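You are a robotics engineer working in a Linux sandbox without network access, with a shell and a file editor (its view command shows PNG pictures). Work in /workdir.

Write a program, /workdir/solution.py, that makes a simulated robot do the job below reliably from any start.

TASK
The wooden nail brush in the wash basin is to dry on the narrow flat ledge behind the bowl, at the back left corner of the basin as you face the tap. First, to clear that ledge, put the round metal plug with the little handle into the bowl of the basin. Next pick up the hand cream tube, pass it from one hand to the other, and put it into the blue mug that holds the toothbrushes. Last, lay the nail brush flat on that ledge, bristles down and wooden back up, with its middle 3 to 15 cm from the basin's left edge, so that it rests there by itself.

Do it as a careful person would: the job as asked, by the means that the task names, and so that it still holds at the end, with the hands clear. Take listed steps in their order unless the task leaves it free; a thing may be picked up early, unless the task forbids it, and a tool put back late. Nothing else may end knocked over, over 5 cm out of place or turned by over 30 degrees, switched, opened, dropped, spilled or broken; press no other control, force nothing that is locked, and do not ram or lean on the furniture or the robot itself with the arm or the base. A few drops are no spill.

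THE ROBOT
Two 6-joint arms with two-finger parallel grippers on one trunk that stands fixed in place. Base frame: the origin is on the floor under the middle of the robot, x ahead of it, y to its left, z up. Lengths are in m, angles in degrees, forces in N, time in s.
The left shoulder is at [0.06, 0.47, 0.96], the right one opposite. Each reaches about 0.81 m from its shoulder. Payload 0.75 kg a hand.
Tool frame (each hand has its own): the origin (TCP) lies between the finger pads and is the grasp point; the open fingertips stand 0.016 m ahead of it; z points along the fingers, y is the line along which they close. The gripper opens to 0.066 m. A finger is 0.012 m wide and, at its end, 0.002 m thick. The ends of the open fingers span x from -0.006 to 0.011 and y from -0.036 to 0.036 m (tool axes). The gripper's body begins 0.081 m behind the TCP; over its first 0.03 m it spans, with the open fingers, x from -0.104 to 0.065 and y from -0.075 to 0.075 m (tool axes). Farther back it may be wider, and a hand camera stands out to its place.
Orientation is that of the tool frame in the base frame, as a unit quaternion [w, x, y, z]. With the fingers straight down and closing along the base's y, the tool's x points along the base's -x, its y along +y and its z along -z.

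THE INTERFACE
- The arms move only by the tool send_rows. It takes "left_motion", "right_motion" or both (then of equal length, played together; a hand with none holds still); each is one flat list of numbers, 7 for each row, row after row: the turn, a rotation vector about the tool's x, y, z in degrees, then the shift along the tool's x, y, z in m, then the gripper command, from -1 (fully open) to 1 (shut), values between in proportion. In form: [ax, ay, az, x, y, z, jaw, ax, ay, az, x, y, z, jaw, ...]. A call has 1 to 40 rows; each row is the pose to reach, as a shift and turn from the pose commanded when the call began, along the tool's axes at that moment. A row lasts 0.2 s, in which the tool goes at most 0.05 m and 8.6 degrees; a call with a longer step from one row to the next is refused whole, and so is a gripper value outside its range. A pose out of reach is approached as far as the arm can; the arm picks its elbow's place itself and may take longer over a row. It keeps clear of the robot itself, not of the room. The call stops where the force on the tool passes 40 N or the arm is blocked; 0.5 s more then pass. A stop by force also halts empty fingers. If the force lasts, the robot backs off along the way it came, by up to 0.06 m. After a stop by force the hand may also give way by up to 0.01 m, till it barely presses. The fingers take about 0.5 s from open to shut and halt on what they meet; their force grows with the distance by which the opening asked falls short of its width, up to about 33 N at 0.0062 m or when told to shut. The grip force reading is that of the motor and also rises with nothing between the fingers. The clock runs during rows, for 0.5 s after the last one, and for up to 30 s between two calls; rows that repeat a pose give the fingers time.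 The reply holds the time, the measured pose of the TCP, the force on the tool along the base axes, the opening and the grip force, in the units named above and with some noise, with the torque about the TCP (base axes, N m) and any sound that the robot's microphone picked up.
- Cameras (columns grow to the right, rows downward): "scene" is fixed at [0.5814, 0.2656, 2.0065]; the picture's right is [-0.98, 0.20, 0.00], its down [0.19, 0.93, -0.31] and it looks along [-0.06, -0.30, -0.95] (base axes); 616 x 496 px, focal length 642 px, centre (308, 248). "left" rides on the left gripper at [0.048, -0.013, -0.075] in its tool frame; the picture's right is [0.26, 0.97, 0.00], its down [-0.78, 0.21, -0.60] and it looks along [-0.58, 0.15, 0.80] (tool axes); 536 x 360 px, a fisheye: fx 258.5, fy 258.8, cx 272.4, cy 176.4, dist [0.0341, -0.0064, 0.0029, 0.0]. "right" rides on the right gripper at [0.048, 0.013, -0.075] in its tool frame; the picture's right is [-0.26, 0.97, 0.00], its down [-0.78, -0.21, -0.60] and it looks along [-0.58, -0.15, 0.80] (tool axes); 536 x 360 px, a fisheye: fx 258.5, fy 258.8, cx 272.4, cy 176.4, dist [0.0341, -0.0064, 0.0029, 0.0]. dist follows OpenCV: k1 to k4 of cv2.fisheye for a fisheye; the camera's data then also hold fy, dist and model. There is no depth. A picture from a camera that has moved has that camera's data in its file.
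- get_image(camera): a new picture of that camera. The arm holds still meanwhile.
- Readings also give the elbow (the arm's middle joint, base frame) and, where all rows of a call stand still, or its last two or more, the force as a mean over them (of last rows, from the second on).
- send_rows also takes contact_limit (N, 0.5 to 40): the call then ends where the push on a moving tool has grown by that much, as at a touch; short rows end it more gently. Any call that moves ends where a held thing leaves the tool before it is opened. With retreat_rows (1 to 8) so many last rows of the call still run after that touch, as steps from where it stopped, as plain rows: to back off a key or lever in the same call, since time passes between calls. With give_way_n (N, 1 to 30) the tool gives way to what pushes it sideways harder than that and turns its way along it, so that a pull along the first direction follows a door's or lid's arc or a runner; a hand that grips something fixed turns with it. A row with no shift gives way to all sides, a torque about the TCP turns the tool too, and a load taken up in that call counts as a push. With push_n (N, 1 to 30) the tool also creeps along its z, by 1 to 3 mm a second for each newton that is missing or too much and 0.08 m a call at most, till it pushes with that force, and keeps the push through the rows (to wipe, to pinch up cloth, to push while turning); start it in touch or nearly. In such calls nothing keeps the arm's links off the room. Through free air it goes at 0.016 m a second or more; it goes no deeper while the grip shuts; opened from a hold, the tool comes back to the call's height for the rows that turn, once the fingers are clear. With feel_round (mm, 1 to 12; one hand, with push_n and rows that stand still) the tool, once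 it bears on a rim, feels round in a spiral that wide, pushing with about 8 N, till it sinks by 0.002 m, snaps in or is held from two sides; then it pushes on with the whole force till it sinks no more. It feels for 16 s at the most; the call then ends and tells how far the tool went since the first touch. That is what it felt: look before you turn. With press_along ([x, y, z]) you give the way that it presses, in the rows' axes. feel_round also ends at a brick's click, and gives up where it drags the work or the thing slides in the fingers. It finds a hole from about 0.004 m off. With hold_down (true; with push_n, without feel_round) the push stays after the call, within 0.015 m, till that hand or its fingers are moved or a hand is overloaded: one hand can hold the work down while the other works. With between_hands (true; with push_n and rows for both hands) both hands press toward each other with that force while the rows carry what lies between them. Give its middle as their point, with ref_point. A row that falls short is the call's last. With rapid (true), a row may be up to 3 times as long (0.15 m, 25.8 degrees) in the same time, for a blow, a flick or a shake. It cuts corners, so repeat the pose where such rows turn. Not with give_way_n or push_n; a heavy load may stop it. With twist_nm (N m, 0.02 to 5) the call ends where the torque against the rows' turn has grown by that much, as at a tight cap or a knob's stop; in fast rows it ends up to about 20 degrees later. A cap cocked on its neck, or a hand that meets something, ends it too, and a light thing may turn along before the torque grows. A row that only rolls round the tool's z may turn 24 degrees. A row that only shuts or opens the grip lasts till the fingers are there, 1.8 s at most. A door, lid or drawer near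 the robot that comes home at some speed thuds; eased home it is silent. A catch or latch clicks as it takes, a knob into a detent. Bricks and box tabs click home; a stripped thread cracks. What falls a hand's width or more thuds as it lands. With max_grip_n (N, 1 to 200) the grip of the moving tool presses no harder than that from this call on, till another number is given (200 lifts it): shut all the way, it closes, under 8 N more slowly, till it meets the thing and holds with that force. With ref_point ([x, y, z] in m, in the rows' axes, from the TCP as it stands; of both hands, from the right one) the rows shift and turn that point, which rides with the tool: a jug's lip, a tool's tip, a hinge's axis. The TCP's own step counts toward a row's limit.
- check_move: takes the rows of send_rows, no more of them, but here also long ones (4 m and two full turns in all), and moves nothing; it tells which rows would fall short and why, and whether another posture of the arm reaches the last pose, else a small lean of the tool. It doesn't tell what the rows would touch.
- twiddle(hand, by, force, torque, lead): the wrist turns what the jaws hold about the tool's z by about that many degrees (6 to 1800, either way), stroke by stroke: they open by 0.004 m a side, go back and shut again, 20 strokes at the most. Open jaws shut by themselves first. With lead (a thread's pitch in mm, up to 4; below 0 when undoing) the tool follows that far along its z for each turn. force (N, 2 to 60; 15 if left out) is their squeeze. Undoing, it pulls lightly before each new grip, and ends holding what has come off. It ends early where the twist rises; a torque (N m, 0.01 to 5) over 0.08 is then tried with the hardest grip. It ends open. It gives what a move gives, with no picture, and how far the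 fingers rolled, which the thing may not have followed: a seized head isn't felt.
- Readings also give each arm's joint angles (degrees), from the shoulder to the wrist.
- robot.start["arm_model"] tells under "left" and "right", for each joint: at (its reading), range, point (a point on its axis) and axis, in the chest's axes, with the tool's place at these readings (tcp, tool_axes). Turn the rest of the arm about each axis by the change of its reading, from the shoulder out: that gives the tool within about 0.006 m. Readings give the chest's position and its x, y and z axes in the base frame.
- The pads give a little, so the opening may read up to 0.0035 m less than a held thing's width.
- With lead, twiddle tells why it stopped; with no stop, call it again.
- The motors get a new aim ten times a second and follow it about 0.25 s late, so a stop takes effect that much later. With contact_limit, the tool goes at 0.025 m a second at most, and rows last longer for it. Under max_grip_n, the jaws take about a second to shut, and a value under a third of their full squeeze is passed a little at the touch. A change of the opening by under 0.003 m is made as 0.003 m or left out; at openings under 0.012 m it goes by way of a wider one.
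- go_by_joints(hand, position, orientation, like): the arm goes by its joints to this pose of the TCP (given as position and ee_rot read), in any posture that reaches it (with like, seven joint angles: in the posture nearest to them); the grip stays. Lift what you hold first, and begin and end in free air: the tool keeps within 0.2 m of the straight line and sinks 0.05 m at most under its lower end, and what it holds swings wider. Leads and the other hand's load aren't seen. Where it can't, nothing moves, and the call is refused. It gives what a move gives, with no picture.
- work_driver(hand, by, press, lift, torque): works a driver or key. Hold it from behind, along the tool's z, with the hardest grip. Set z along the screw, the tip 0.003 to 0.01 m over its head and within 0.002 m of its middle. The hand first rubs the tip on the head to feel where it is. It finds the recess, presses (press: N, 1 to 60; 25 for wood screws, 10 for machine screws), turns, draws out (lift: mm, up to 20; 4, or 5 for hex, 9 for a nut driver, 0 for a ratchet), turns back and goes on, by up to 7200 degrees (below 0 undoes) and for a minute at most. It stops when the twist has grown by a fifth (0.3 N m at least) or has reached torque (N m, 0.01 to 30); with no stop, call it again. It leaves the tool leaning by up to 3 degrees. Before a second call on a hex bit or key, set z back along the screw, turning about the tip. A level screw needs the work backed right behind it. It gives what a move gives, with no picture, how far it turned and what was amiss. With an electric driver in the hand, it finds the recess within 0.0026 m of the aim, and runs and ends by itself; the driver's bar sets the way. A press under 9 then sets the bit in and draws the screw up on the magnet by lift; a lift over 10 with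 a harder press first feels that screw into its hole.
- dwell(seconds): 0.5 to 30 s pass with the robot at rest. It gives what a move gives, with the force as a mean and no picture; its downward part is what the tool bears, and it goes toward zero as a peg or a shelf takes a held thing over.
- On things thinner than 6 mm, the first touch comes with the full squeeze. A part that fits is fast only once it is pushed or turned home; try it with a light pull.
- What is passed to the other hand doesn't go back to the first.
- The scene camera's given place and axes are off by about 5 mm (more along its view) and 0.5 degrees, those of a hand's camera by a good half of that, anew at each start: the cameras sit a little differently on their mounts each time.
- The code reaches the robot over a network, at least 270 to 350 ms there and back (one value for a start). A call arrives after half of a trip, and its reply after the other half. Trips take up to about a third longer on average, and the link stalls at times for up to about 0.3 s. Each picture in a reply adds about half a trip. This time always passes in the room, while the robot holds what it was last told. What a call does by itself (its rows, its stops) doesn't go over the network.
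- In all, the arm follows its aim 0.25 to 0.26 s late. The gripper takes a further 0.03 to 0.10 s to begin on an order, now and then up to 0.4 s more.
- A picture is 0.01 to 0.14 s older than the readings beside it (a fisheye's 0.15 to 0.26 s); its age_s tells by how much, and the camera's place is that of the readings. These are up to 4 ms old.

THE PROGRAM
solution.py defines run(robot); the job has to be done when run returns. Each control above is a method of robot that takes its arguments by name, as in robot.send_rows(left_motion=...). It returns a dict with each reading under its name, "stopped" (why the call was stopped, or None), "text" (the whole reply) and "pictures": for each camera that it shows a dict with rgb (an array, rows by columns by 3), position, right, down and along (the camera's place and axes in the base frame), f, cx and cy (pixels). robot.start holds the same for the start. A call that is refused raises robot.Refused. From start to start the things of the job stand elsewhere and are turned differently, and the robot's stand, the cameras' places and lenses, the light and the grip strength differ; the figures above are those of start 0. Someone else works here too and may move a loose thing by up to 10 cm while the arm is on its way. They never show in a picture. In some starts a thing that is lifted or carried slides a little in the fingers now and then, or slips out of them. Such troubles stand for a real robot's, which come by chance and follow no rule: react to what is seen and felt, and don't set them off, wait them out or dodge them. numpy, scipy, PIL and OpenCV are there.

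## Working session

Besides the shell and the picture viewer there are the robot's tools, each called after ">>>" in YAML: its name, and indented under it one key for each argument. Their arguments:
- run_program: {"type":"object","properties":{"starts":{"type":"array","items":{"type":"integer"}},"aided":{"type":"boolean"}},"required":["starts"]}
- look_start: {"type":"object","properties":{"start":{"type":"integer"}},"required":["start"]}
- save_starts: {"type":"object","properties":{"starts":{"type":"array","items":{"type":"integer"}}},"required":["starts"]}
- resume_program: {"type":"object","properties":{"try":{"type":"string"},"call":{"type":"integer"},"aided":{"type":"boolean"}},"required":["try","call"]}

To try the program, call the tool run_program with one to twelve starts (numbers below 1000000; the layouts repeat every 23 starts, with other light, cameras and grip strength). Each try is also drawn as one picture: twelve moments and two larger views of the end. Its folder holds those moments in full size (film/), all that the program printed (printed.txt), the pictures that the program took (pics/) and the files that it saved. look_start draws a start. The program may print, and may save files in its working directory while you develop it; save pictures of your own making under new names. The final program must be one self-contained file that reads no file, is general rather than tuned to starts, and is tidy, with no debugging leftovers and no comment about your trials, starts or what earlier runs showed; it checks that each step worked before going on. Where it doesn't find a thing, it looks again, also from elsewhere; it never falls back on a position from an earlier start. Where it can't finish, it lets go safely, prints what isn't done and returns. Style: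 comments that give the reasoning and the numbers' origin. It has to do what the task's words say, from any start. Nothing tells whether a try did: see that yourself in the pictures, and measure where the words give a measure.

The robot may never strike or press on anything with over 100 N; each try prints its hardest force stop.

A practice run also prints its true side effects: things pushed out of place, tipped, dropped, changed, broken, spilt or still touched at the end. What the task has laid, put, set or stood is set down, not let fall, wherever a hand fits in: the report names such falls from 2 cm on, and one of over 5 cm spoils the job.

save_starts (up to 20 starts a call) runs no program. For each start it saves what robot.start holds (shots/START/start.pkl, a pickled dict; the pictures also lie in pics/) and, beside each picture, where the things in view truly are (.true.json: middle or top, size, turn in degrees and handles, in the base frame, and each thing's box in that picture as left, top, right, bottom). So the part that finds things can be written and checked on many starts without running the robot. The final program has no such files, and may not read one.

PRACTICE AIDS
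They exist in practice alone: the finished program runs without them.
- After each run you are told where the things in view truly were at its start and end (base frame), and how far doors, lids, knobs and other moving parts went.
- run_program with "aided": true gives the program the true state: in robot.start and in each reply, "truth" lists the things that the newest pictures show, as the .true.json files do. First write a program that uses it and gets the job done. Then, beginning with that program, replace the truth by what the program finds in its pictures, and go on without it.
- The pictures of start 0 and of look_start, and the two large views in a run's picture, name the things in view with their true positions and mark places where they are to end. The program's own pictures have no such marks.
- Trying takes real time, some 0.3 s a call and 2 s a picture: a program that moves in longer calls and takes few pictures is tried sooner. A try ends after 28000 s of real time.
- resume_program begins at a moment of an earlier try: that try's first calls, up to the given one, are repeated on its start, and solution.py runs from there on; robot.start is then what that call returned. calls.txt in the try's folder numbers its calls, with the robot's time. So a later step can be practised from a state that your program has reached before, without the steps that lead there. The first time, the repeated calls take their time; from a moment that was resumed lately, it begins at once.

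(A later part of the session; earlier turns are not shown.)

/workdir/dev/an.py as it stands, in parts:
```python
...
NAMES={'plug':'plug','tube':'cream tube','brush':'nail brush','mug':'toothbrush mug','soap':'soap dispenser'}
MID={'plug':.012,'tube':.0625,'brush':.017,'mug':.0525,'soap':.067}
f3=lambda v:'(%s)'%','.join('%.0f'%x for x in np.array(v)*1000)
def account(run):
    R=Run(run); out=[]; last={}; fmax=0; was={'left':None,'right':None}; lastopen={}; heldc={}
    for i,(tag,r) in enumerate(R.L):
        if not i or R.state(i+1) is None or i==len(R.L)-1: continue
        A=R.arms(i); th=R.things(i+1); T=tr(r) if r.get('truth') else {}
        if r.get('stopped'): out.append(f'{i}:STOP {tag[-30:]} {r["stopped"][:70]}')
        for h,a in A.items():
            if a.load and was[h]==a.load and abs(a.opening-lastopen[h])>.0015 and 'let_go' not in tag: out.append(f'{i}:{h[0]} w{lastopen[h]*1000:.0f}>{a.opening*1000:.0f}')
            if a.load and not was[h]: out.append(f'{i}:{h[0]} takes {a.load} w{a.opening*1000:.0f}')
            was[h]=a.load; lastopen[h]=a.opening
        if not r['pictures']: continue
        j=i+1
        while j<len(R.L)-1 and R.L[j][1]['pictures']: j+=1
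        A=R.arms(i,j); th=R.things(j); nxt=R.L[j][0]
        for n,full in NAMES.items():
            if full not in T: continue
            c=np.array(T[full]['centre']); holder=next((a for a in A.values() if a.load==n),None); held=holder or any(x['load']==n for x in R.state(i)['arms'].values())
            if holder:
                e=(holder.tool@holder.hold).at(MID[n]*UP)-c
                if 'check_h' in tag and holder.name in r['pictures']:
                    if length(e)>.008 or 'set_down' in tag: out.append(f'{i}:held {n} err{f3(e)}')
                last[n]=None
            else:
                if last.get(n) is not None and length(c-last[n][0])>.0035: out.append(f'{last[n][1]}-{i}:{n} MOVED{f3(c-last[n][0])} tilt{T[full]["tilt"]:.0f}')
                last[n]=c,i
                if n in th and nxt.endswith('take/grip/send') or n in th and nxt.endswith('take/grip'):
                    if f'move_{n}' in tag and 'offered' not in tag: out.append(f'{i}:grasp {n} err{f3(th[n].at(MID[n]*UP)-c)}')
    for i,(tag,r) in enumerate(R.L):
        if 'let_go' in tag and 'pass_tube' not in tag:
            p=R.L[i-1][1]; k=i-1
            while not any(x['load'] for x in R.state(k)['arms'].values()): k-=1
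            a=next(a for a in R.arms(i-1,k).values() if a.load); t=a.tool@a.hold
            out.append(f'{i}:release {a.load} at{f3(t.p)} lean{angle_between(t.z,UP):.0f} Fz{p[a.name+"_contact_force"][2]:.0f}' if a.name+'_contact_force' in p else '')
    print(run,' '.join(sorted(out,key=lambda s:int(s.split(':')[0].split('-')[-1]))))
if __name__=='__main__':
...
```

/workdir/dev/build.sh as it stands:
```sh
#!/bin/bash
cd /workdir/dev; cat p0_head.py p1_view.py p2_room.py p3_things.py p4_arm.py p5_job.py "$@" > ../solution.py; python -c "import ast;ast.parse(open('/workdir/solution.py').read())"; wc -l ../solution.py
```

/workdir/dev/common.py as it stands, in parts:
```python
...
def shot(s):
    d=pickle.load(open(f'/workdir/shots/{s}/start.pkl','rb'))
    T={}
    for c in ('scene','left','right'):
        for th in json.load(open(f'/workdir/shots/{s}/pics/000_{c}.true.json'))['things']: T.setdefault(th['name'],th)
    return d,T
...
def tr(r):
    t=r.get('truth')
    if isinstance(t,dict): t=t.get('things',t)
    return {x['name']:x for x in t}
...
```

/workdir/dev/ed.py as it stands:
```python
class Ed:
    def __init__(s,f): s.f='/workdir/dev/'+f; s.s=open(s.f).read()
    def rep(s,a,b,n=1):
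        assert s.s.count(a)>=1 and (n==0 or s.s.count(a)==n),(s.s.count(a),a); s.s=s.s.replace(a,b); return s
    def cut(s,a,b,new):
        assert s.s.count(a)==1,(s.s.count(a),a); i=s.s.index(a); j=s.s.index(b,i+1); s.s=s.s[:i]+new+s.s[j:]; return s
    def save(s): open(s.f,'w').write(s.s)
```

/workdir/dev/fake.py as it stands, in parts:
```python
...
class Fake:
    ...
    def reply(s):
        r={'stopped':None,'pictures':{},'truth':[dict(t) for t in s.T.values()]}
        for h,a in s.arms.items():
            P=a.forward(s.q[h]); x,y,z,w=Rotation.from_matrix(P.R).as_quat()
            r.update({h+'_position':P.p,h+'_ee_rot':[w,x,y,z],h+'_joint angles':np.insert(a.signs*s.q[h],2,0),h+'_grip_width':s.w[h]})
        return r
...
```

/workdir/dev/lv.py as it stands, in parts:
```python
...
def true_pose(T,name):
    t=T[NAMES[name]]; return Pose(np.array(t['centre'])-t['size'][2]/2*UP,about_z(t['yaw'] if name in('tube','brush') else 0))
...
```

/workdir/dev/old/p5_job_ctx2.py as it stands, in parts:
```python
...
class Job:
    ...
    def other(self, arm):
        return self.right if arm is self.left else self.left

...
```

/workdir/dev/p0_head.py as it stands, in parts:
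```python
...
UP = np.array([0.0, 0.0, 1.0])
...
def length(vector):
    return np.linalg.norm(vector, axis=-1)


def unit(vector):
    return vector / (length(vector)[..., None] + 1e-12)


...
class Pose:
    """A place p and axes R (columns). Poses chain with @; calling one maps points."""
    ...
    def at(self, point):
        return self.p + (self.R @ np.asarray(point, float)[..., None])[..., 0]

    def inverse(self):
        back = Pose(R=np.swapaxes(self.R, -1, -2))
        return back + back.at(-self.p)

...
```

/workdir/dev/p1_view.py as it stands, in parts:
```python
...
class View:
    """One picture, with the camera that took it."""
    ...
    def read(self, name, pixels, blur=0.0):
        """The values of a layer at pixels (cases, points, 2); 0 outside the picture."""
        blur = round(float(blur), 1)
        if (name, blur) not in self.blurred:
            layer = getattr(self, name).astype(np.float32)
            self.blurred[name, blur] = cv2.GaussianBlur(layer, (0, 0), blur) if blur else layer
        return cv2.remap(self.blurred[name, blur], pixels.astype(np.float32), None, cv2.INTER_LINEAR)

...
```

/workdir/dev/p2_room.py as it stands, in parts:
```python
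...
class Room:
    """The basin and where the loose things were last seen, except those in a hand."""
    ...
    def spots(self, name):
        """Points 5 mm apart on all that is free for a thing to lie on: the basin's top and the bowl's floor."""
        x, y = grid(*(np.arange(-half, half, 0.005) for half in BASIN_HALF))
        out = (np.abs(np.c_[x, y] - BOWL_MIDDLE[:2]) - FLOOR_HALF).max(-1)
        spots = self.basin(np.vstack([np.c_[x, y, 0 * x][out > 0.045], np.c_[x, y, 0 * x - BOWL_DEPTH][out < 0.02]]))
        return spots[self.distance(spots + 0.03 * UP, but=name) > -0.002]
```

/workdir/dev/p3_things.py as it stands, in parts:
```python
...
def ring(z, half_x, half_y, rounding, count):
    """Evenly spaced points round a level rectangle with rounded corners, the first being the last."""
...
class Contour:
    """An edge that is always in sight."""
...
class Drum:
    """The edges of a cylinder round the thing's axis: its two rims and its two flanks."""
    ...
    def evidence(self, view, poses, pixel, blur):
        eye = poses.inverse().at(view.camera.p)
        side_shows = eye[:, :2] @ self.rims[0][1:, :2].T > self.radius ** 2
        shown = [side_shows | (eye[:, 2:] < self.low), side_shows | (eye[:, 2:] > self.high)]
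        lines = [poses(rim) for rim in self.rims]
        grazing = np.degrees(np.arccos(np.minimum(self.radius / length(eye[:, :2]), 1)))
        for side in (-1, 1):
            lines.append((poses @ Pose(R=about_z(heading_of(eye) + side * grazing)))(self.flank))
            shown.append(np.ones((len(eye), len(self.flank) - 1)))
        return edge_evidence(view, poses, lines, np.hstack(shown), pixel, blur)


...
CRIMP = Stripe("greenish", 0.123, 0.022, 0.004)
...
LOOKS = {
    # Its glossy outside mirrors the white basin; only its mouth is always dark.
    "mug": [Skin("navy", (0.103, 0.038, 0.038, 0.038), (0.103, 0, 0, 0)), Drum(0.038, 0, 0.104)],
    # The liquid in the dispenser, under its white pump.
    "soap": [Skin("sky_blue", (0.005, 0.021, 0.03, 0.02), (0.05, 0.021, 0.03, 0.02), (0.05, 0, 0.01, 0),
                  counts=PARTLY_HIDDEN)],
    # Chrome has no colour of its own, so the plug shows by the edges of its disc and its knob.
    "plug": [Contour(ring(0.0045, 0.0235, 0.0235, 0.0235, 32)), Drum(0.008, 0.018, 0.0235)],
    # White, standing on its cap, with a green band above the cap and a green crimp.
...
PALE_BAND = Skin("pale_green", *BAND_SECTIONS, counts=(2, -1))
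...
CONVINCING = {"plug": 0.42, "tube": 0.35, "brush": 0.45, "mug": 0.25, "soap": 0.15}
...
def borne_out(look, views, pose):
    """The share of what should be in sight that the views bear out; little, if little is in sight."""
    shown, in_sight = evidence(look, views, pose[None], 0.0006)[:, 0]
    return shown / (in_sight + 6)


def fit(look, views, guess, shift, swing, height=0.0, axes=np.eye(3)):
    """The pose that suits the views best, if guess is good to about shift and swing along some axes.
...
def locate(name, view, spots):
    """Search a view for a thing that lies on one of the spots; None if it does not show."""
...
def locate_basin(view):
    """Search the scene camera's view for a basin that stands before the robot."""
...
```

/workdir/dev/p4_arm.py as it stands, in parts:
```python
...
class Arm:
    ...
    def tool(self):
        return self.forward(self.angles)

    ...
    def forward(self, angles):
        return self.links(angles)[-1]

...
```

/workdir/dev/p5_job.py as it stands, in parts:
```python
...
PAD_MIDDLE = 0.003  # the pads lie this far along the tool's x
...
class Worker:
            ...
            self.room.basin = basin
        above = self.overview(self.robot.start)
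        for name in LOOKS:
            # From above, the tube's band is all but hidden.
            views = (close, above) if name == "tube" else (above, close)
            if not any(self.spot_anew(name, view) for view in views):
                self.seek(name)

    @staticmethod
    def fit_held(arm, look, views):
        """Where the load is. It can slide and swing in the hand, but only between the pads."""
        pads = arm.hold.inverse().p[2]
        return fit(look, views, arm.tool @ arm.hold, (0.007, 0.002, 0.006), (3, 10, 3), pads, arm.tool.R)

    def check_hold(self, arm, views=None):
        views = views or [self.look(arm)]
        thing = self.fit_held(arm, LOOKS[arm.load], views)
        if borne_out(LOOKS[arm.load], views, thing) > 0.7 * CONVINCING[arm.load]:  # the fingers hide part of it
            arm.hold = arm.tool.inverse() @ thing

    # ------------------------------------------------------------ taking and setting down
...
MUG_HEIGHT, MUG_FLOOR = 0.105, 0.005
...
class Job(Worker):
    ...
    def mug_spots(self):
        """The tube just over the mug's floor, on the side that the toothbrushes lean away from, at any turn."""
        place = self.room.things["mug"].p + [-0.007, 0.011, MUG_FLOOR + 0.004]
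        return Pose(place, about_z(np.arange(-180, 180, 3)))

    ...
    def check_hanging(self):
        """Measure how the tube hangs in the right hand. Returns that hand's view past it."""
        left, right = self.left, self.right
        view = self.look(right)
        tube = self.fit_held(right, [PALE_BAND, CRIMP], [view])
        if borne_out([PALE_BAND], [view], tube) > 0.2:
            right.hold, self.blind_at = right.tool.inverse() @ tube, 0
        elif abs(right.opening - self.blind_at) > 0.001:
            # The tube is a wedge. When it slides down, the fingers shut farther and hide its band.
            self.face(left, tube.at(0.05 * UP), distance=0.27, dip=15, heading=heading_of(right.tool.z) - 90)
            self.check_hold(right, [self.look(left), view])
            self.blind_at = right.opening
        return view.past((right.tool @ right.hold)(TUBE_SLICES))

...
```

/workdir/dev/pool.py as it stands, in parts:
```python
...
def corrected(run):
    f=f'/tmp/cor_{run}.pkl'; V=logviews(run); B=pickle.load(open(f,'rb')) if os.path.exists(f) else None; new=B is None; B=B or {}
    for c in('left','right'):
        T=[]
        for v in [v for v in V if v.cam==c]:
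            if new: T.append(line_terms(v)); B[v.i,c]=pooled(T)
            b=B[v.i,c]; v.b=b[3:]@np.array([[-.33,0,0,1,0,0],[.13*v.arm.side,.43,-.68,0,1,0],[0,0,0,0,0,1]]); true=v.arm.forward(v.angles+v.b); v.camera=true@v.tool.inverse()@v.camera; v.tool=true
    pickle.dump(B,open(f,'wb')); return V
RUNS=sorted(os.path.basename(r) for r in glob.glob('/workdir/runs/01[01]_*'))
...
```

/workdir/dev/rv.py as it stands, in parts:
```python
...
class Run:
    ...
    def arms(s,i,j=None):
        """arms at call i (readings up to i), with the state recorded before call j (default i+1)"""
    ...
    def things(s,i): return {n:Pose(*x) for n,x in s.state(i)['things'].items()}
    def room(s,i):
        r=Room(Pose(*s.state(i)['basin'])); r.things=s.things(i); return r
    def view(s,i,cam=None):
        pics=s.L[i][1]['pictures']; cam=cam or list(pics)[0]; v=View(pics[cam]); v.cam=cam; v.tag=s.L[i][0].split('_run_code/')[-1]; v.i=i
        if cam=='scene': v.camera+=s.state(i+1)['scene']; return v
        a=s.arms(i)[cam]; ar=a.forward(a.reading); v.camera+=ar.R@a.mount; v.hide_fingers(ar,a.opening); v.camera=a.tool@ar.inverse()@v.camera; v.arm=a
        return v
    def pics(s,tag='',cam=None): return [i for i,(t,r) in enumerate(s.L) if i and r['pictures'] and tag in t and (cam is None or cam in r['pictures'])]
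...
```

View /tmp/a.png

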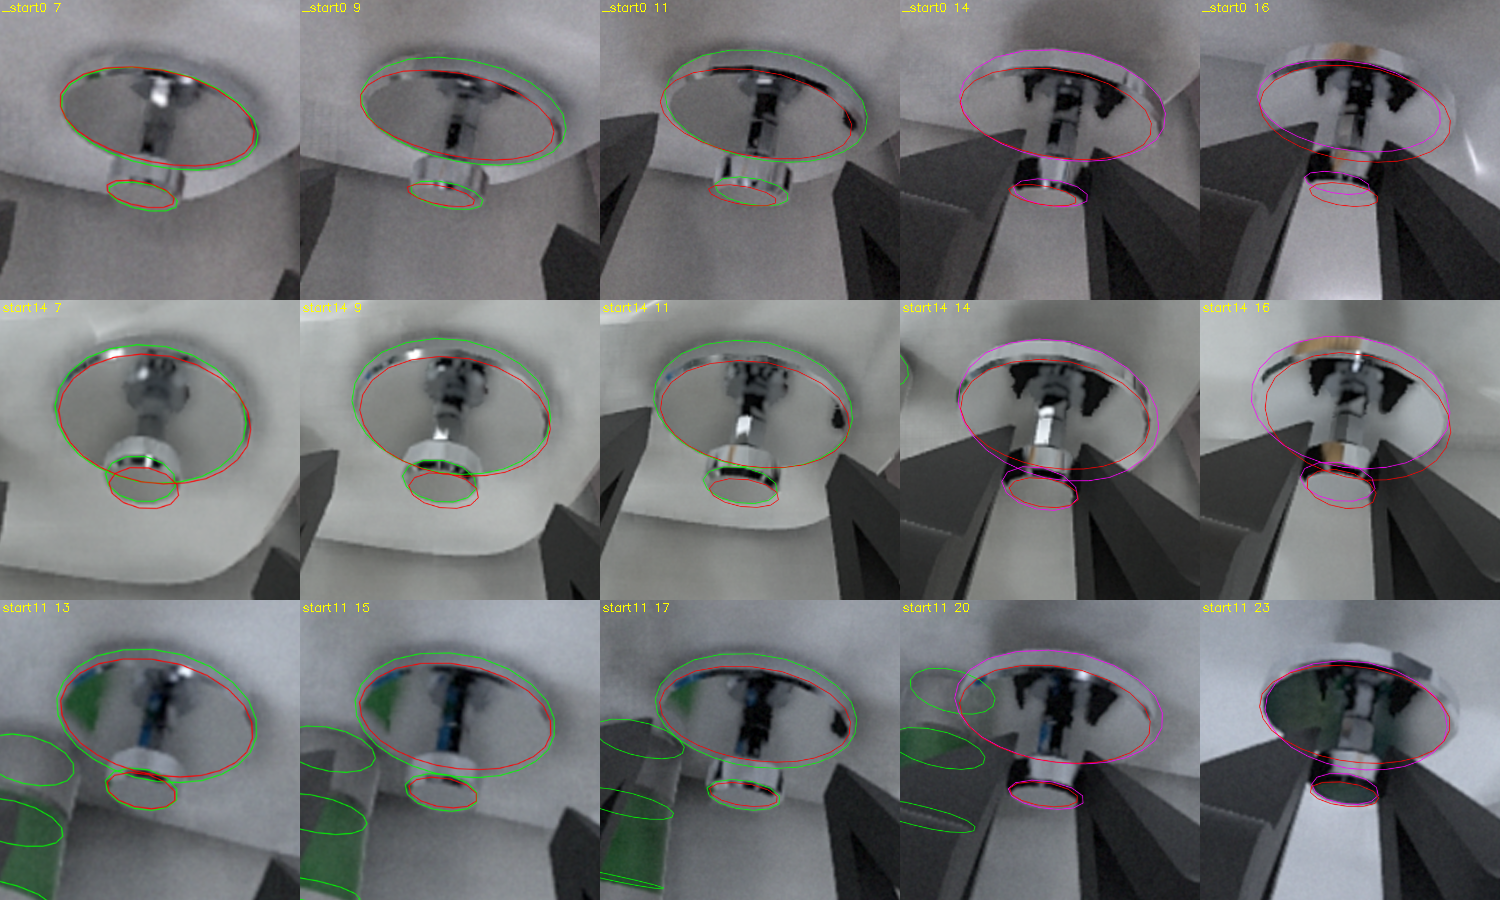

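```bash
cd /workdir/dev; export OMP_NUM_THREADS=1 OPENBLAS_NUM_THREADS=1
cat > /tmp/q.py <<'EOF'
import sys; sys.path.insert(0,'/workdir/dev')
from pool import *
import rv
from common import tr
rng=np.random.default_rng(0); C=[]
for run in RUNS:
    for v in [v for v in corrected(run) if v.tag=='watch plug'][:4]: C.append((v,true_pose(v.T,'plug')))
for run in ('013_start0','013_start14','013_start11','013_start17'):
    R=rv.Run(run)
    for i in R.pics('move_plug/pick_up/take')+R.pics('move_plug/watch'):
        u=R.view(i); v=View(u.picture); v.camera=Pose(u.camera.p,u.camera.R); v.open_view=u.open_view; C.append((v,true_pose(tr(R.L[i][1]),'plug')))
knob=Drum(0.008,.018,.0235)
for k,look in dict(old=LOOKS['plug'],drum=[Drum(.0235,0,.0045),knob],drum24=[Drum(.024,0,.0045),knob],drum4=[Drum(.024,0,.004),Drum(.0082,.018,.024)]).items():
    E=[]
    for v,T in C:
        P=fit(look,[v],T+rng.normal(0,1,3)*[.004,.004,.002],(.008,.008,.004),(1.5,1.5,0),.0045); e=P.at(.021*UP)-T.at(.021*UP); d=T.p-v.camera.p; h=unit(d*[1,1,0])
        E.append((length(d),e@h*1000,e@np.cross(UP,h)*1000,e[2]*1000,borne_out(look,[v],P)))
    E=np.array(E); n=E[:,0]<.125
    print(k,'near',n.sum(),E[n,1:4].mean(0).round(1),E[n,1:4].std(0).round(1),'far',E[~n,1:4].mean(0).round(1),E[~n,1:4].std(0).round(1),'q',np.percentile(E[:,4],[0,5,20,50]).round(2))
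EOF
python /tmp/q.py; cat t21.py | cut -c1-220
```

```text
old near 31 [-3.8  0.8  0.6] [5.3 2.4 2. ] far [-2.   0.3 -0.2] [3.3 2.9 2.1] q [0.45 0.48 0.53 0.58]
drum near 31 [-1.   0.7 -0. ] [3.3 2.4 1.8] far [-0.8  0.3 -0.6] [3.6 2.9 2.3] q [0.45 0.47 0.51 0.56]
drum24 near 31 [ 0.5  0.7 -0.8] [3.2 2.4 2. ] far [ 0.6  0.3 -1.7] [3.5 3.  2.5] q [0.46 0.47 0.52 0.56]
drum4 near 31 [ 0.4  0.6 -0.7] [3.6 2.4 2. ] far [ 1.4  0.2 -2.4] [3.2 3.  2.3] q [0.44 0.45 0.5  0.56]
from lv import *
BASIN=[Contour(ring(-0.003,*BASIN_HALF,BASIN_CORNER,240))]
def find_basin(v):
    x,y,yaw=grid(np.arange(0.42,0.61,0.005),np.arange(-0.25,0.3,0.005),(0,))
    poses=Pose(np.c_[x,y,0*x+RIM_HEIGHT],about_z(yaw)); val=evidence(BASIN,[v],poses,0.004)[0]; k=np.argmax(val); far=length(poses.p-poses.p[k])>0.03
    return fit(BASIN,[v],poses[k],(.01,.01,.001),(.01,.01,1.5)),val[far].max()/val[k]
ims=[]
for s in range(int(sys.argv[1]),int(sys.argv[2])):
    d,T=shot(s); v=View(d['pictures']['scene']); t=time.time(); (B,q),sec=find_basin(v); by=T['wash basin']['top'][1]; e=B.p-[.515,by,.812]; room=Room(B); spots=room.spots()
    line='%2d basin %3.0f %3.0f yaw %4.1f q%.2f 2nd %.2f'%(s,*e[:2]*1000,heading_of(B.x),q,sec); im=canvas(v); dr(im,v,B(BASIN[0].points),(255,0,0))
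    for n in('plug','brush','mug','soap'):
        F=locate(n,[v],spots,RESTS[n][:1]); F.sort(key=lambda f:-f[1]); P,q=F[0]; TP=true_pose(T,n) if n!='soap' else Pose([.688,by+.088,.812])
        line+=' | %s %3.0f %3.0f %3.0f q%.2f/%.2f'%(n[0],*((P.p-TP.p-e)*1000),q,max([f[1] for f in F if length(f[0].p-P.p)>.015]+[0]))
    print(line,'%.1fs'%(time.time()-t)); ims.append(cv2.resize(im,None,fx=.6,fy=.6,interpolation=cv2.INTER_AREA))
sheet(ims[:12],4,f'/tmp/a{sys.argv[1]}.png')
```

```bash
cd /workdir/dev; export OMP_NUM_THREADS=1 OPENBLAS_NUM_THREADS=1
python - <<'EOF'
from ed import Ed
e=Ed('p3_things.py'); e.rep("[Contour(ring(0.0045, 0.0235, 0.0235, 0.0235, 32)), Drum(0.008, 0.018, 0.0235)]","[Drum(0.0237, 0, 0.0045), Drum(0.008, 0.018, 0.0235)]").save()
e=Ed('p5_job.py')
e.rep("[-0.007, 0.011, MUG_FLOOR + 0.004]","[-0.006, 0.008, MUG_FLOOR + 0.006]")
e.rep('''    def fit_held(arm, look, views):
        """Where the load is. It can slide and swing in the hand, but only between the pads."""
        pads = arm.hold.inverse().p[2]
        return fit(look, views, arm.tool @ arm.hold, (0.007, 0.002, 0.006), (3, 10, 3), pads, arm.tool.R)

    def check_hold(self, arm, views=None):
        views = views or [self.look(arm)]
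        thing = self.fit_held(arm, LOOKS[arm.load], views)
''','''    def XXX
''').rep('''    @staticmethod
    def XXX
''','''    def check_hold(self, arm, views=None):
        """Measure how the load lies in the hand. It can slide and swing, but only between the pads."""
        views = views or [self.look(arm)]
        pads = arm.hold.inverse().p[2]
        thing = fit(LOOKS[arm.load], views, arm.tool @ arm.hold, (0.007, 0.002, 0.006), (3, 10, 3), pads, arm.tool.R)
''')
e.rep('''        tube = self.fit_held(right, [PALE_BAND, CRIMP], [view])
''','''        # Seen from above, a slide hardly shows. But the tube is a wedge, 1 mm thinner for every 3.2 mm
        # up it, so the opening tells at what height the pads are (unless they pinch its narrow sides).
        pads = right.hold.inverse().at([PAD_MIDDLE, 0, 0])[2]
        height = 0.139 - 3.2 * right.opening if right.opening < 0.025 else pads
        guess = right.tool @ right.hold @ Pose((pads - height) * UP)
        tube = fit([PALE_BAND, CRIMP], [view], guess, (0.001, 0.002, 0.006), (3, 10, 3), height,
                   np.c_[guess.z, right.tool.y, np.cross(guess.z, right.tool.y)])
''').rep("# The tube is a wedge. When it slides down, the fingers shut farther and hide its band.","# When it has slid down, the fingers are so close together that they hide its band.")
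e.save()
EOF
cat > t28.py <<'EOF'
from lv import *
E=[];F=[]
for s in range(int(sys.argv[1]),40,2):
    d,T=shot(s); v=View(d['pictures']['scene']); B=locate_basin(v); by=T['wash basin']['top'][1]; e=B.p-[.515,by,.812]; room=Room(B)
    for n in('mug','soap'): room.things[n]=locate(n,v,room.spots(n))
    sp=room.spots('plug'); P=locate('plug',v,sp); TP=true_pose(T,'plug')
    E.append((round(length(P.p-TP.p-e)*1000),round(borne_out(LOOKS['plug'],[v],P),2)) if P else None)
    c=CONVINCING['plug']; CONVINCING['plug']=0; P=locate('plug',v,sp[length(sp-TP.p-e)>.045]); CONVINCING['plug']=c; F.append(round(borne_out(LOOKS['plug'],[v],P),2))
print(str(E).replace('np.float64','')); print(np.array(F))
EOF
python t28.py 0 & python t28.py 1; wait
```

```text
[(1, (0.72)), (2, (0.74)), (2, (0.82)), (7, (0.73)), (3, (0.79)), (4, (0.84)), (3, (0.87)), (1, (0.7)), (5, (0.84)), (6, (0.77)), (7, (0.75)), (2, (0.92)), (3, (0.72)), (4, (0.74)), (2, (0.66)), (3, (0.85)), (4, (0.9)), (24, (0.95)), (24, (0.84)), (5, (0.67))]
[0.48 0.6  0.47 0.47 0.47 0.47 0.51 0.47 0.45 0.52 0.55 0.51 0.56 0.51 0.5  0.63 0.42 0.53 0.59 0.53]
[(3, (0.81)), (2, (0.91)), (3, (0.63)), (25, (0.97)), (1, (0.77)), (2, (0.82)), (3, (0.94)), (3, (0.81)), (24, (1.01)), (25, (0.91)), (3, (0.68)), (23, (0.95)), (24, (0.88)), (2, (0.95)), (24, (0.94)), (24, (0.91)), (3, (0.84)), (3, (0.7)), (1, (0.7)), (2, (0.84))]
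[0.49 0.48 0.53 0.48 0.58 0.54 0.56 0.48 0.57 0.55 0.51 0.53 0.48 0.45 0.38 0.54 0.63 0.58 0.55 0.52]
```

```bash
cd /workdir/dev; export OMP_NUM_THREADS=1 OPENBLAS_NUM_THREADS=1
python - <<'EOF'
from ed import Ed
e=Ed('p3_things.py')
e.rep('''        side_shows = eye[:, :2] @ self.rims[0][1:, :2].T > self.radius ** 2
        shown = [side_shows | (eye[:, 2:] < self.low), side_shows | (eye[:, 2:] > self.high)]
''','''        # Of the farther rim only the near side shows, and only if it lies some pixels from the other.
        apart = np.clip((self.high - self.low) / pixel * length(unit(eye)[:, :2]) / 2 - 1, 0, 1)
        near_side = apart[:, None] * (eye[:, :2] @ self.rims[0][1:, :2].T > self.radius ** 2)
        shown = [np.where(whole, 1, near_side) for whole in (eye[:, 2:] < self.low, eye[:, 2:] > self.high)]
''').save()
EOF
sed -i 's/^for k,look in dict(.*/for k,look in dict(now=LOOKS["plug"]).items():/' /tmp/q.py; python /tmp/q.py
python t28.py 0 & python t28.py 1; wait
```

```text
now near 31 [-0.7  0.6 -0.2] [3.1 2.4 1.9] far [-0.4  0.3 -0.9] [3.5 2.9 2.4] q [0.45 0.48 0.52 0.56]
[(3, (0.77)), (2, (0.88)), (4, (0.59)), (4, (0.83)), (1, (0.78)), (2, (0.78)), (3, (0.86)), (3, (0.78)), (3, (0.84)), (3, (0.75)), (3, (0.63)), (1, (0.8)), (2, (0.7)), (2, (0.91)), (1, (0.81)), (2, (0.75)), (3, (0.78)), (2, (0.67)), (1, (0.67)), (2, (0.81))]
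[0.47 0.56 0.54 0.4  0.39 0.42 0.51 0.4  0.4  0.55 0.44 0.5  0.52 0.57 0.47 0.46 0.55 0.49 0.35 0.4 ]
[(1, (0.66)), (3, (0.66)), (1, (0.77)), (6, (0.7)), (3, (0.72)), (3, (0.78)), (3, (0.8)), (2, (0.68)), (5, (0.79)), (4, (0.76)), (7, (0.67)), (2, (0.85)), (3, (0.67)), (4, (0.68)), (1, (0.55)), (2, (0.82)), (4, (0.85)), (5, (0.84)), (2, (0.7)), (5, (0.59))]
[0.41 0.46 0.4  0.38 0.47 0.37 0.41 0.39 0.37 0.43 0.5  0.48 0.49 0.42 0.38 0.43 0.59 0.49 0.41 0.42]
```

```bash
cd /workdir/dev; export OMP_NUM_THREADS=1 OPENBLAS_NUM_THREADS=1
python - <<'EOF'
s=open('an.py').read()
s=s.replace("""        if not r['pictures']: continue
        j=i+1""","""        for n,full in NAMES.items():
            if full not in T: continue
            c=np.array(T[full]['centre']); hs=[a for a in R.arms(i,i).values() if a.load==n]
            if hs and A[hs[-1].name].load==n:
                a=hs[-1]; l=a.forward(a.reading).inverse().at(c); k=(n,a.name)
                if k in heldc and length(l-heldc[k])>.005: out.append(f'{i}:{n} SLID{f3(l-heldc[k])} {tag.split("/")[1][:9]}')
                heldc[k]=l; last[n]=None
            else:
                for k in [k for k in heldc if k[0]==n]:
                    del heldc[k]
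                    if 'let_go' in tag and 'pass' not in tag: out.append(f'{i}:{n} fell{f3(c-prev[n])} tilt{T[full]["tilt"]}')
                    elif 'pass' not in tag: out.append(f'{i}:{n} LOST at{f3(c)} tilt{T[full]["tilt"]} {tag[-40:]}')
                if last.get(n) is not None and length(c-last[n][0])>.0035 and 'take/grip' not in tag and 'pass_tube' not in tag: out.append(f'{last[n][1]}-{i}:{n} MOVED{f3(c-last[n][0])} tilt{T[full]["tilt"]:.0f} {"/".join(tag.split("/")[-2:])}')
                last[n]=c,i
            prev[n]=c
        if not r['pictures']: continue
        j=i+1""").replace("heldc={}","heldc={}; prev={}")
s=s.replace("""                last[n]=None
            else:
                if last.get(n) is not None and length(c-last[n][0])>.0035: out.append(f'{last[n][1]}-{i}:{n} MOVED{f3(c-last[n][0])} tilt{T[full]["tilt"]:.0f}')
                last[n]=c,i
""","""            else:
""").replace("if length(e)>.008 or 'set_down' in tag:","if length(e)>.007:").replace("if f'move_{n}' in tag and 'offered' not in tag:","if f'move_{n}' in tag and 'offered' not in tag and length(th[n].at(MID[n]*UP)-c)>.005:")
s=s.replace("out.append(f'{i}:{h[0]} takes {a.load} w{a.opening*1000:.0f}')","out.append(f'{i}:{h[0]}+{a.load[0]}{a.opening*1000:.0f}')")
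a=s.index("    for i,(tag,r) in enumerate(R.L):\n        if 'let_go' in tag and"); b=s.index("    print(run,' '")
s=s[:a]+s[b:]
open('an.py','w').write(s)
EOF
python an.py 013; ./build.sh devwrap.py
```

```text
013_start0 11:grasp plug err(-7,1,1) 12:l+p16 14:held plug err(-7,0,2) 18:plug LOST at(531,82,723) tilt2 move_plug/set_down/move 18-19:plug MOVED(-1,0,-5) tilt0 let_go/grip 30:l+t29 43:r+t12 50:tube SLID(3,5,5) stow_tube 51:held tube err(6,-3,-12) 53:held tube err(7,-1,-13) 55:held tube err(8,-2,-15) 56:tube LOST at(673,-255,899) tilt3 move_tube/stow_tube/move 55-56:mug MOVED(-4,2,2) tilt4 stow_tube/move 56-57:tube MOVED(4,-4,-20) tilt3 let_go/grip 56-57:mug MOVED(4,-2,-2) tilt0 let_go/grip 72:l+b35 75:brush SLID(6,2,4) set_down 78:brush LOST at(677,148,830) tilt3 move_brush/set_down/move
013_start11 5-6:plug MOVED(14,-47,0) tilt0 close_in/move 17:grasp plug err(-6,-1,2) 18:l+p16 20:held plug err(-8,-1,3) 25:plug LOST at(453,89,722) tilt7 move_plug/set_down/move 25-26:plug MOVED(-1,-1,-4) tilt0 let_go/grip 37:l+t30 40:tube SLID(-2,8,-4) pass_tube 41:tube SLID(-2,-6,-3) pass_tube 51:r+t11 66:tube LOST at(680,-59,893) tilt1 move_tube/stow_tube/move 66-67:tube MOVED(-2,1,-15) tilt0 let_go/grip 82:l+b35 88:brush LOST at(672,351,830) tilt3 move_brush/set_down/move
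013_start14 11:grasp plug err(-6,-1,1) 12:l+p16 14:held plug err(-7,-1,3) 19:plug LOST at(536,61,718) tilt1 move_plug/set_down/move 31:l+t29 44:r+t12 48:held tube err(1,4,-7) 49:tube SLID(-3,-2,4) stow_tube 51:tube SLID(-5,-2,4) stow_tube 52:held tube err(3,-1,-11) 54:held tube err(3,-0,-9) 56:held tube err(4,-0,-10) 57:tube LOST at(675,-257,896) tilt1 move_tube/stow_tube/move 57-58:tube MOVED(2,-1,-17) tilt2 let_go/grip 73:l+b35 80:brush LOST at(678,152,829) tilt2 move_brush/set_down/move
013_start17 5-6:plug MOVED(-31,-2,0) tilt0 close_in/move 15:grasp plug err(-6,0,1) 16:l+p16 23:plug LOST at(536,83,718) tilt0 move_plug/set_down/move 35:l+t28 38:tube SLID(2,11,9) pass_tube 39:tube SLID(5,-5,7) pass_tube 49:r+t10 54:tube SLID(-5,3,6) stow_tube 55:tube SLID(-3,-1,4) stow_tube 56:tube SLID(-6,-4,6) stow_tube 57:held tube err(0,-1,-7) 62:tube LOST at(674,-254,893) tilt11 move_tube/stow_tube/move 61-62:mug MOVED(-7,14,0) tilt0 stow_tube/move 62-63:tube MOVED(-2,11,-14) tilt2 let_go/grip 77:l+b35 83:brush LOST at(678,152,830) tilt1 move_brush/set_down/move
1548 ../solution.py
```

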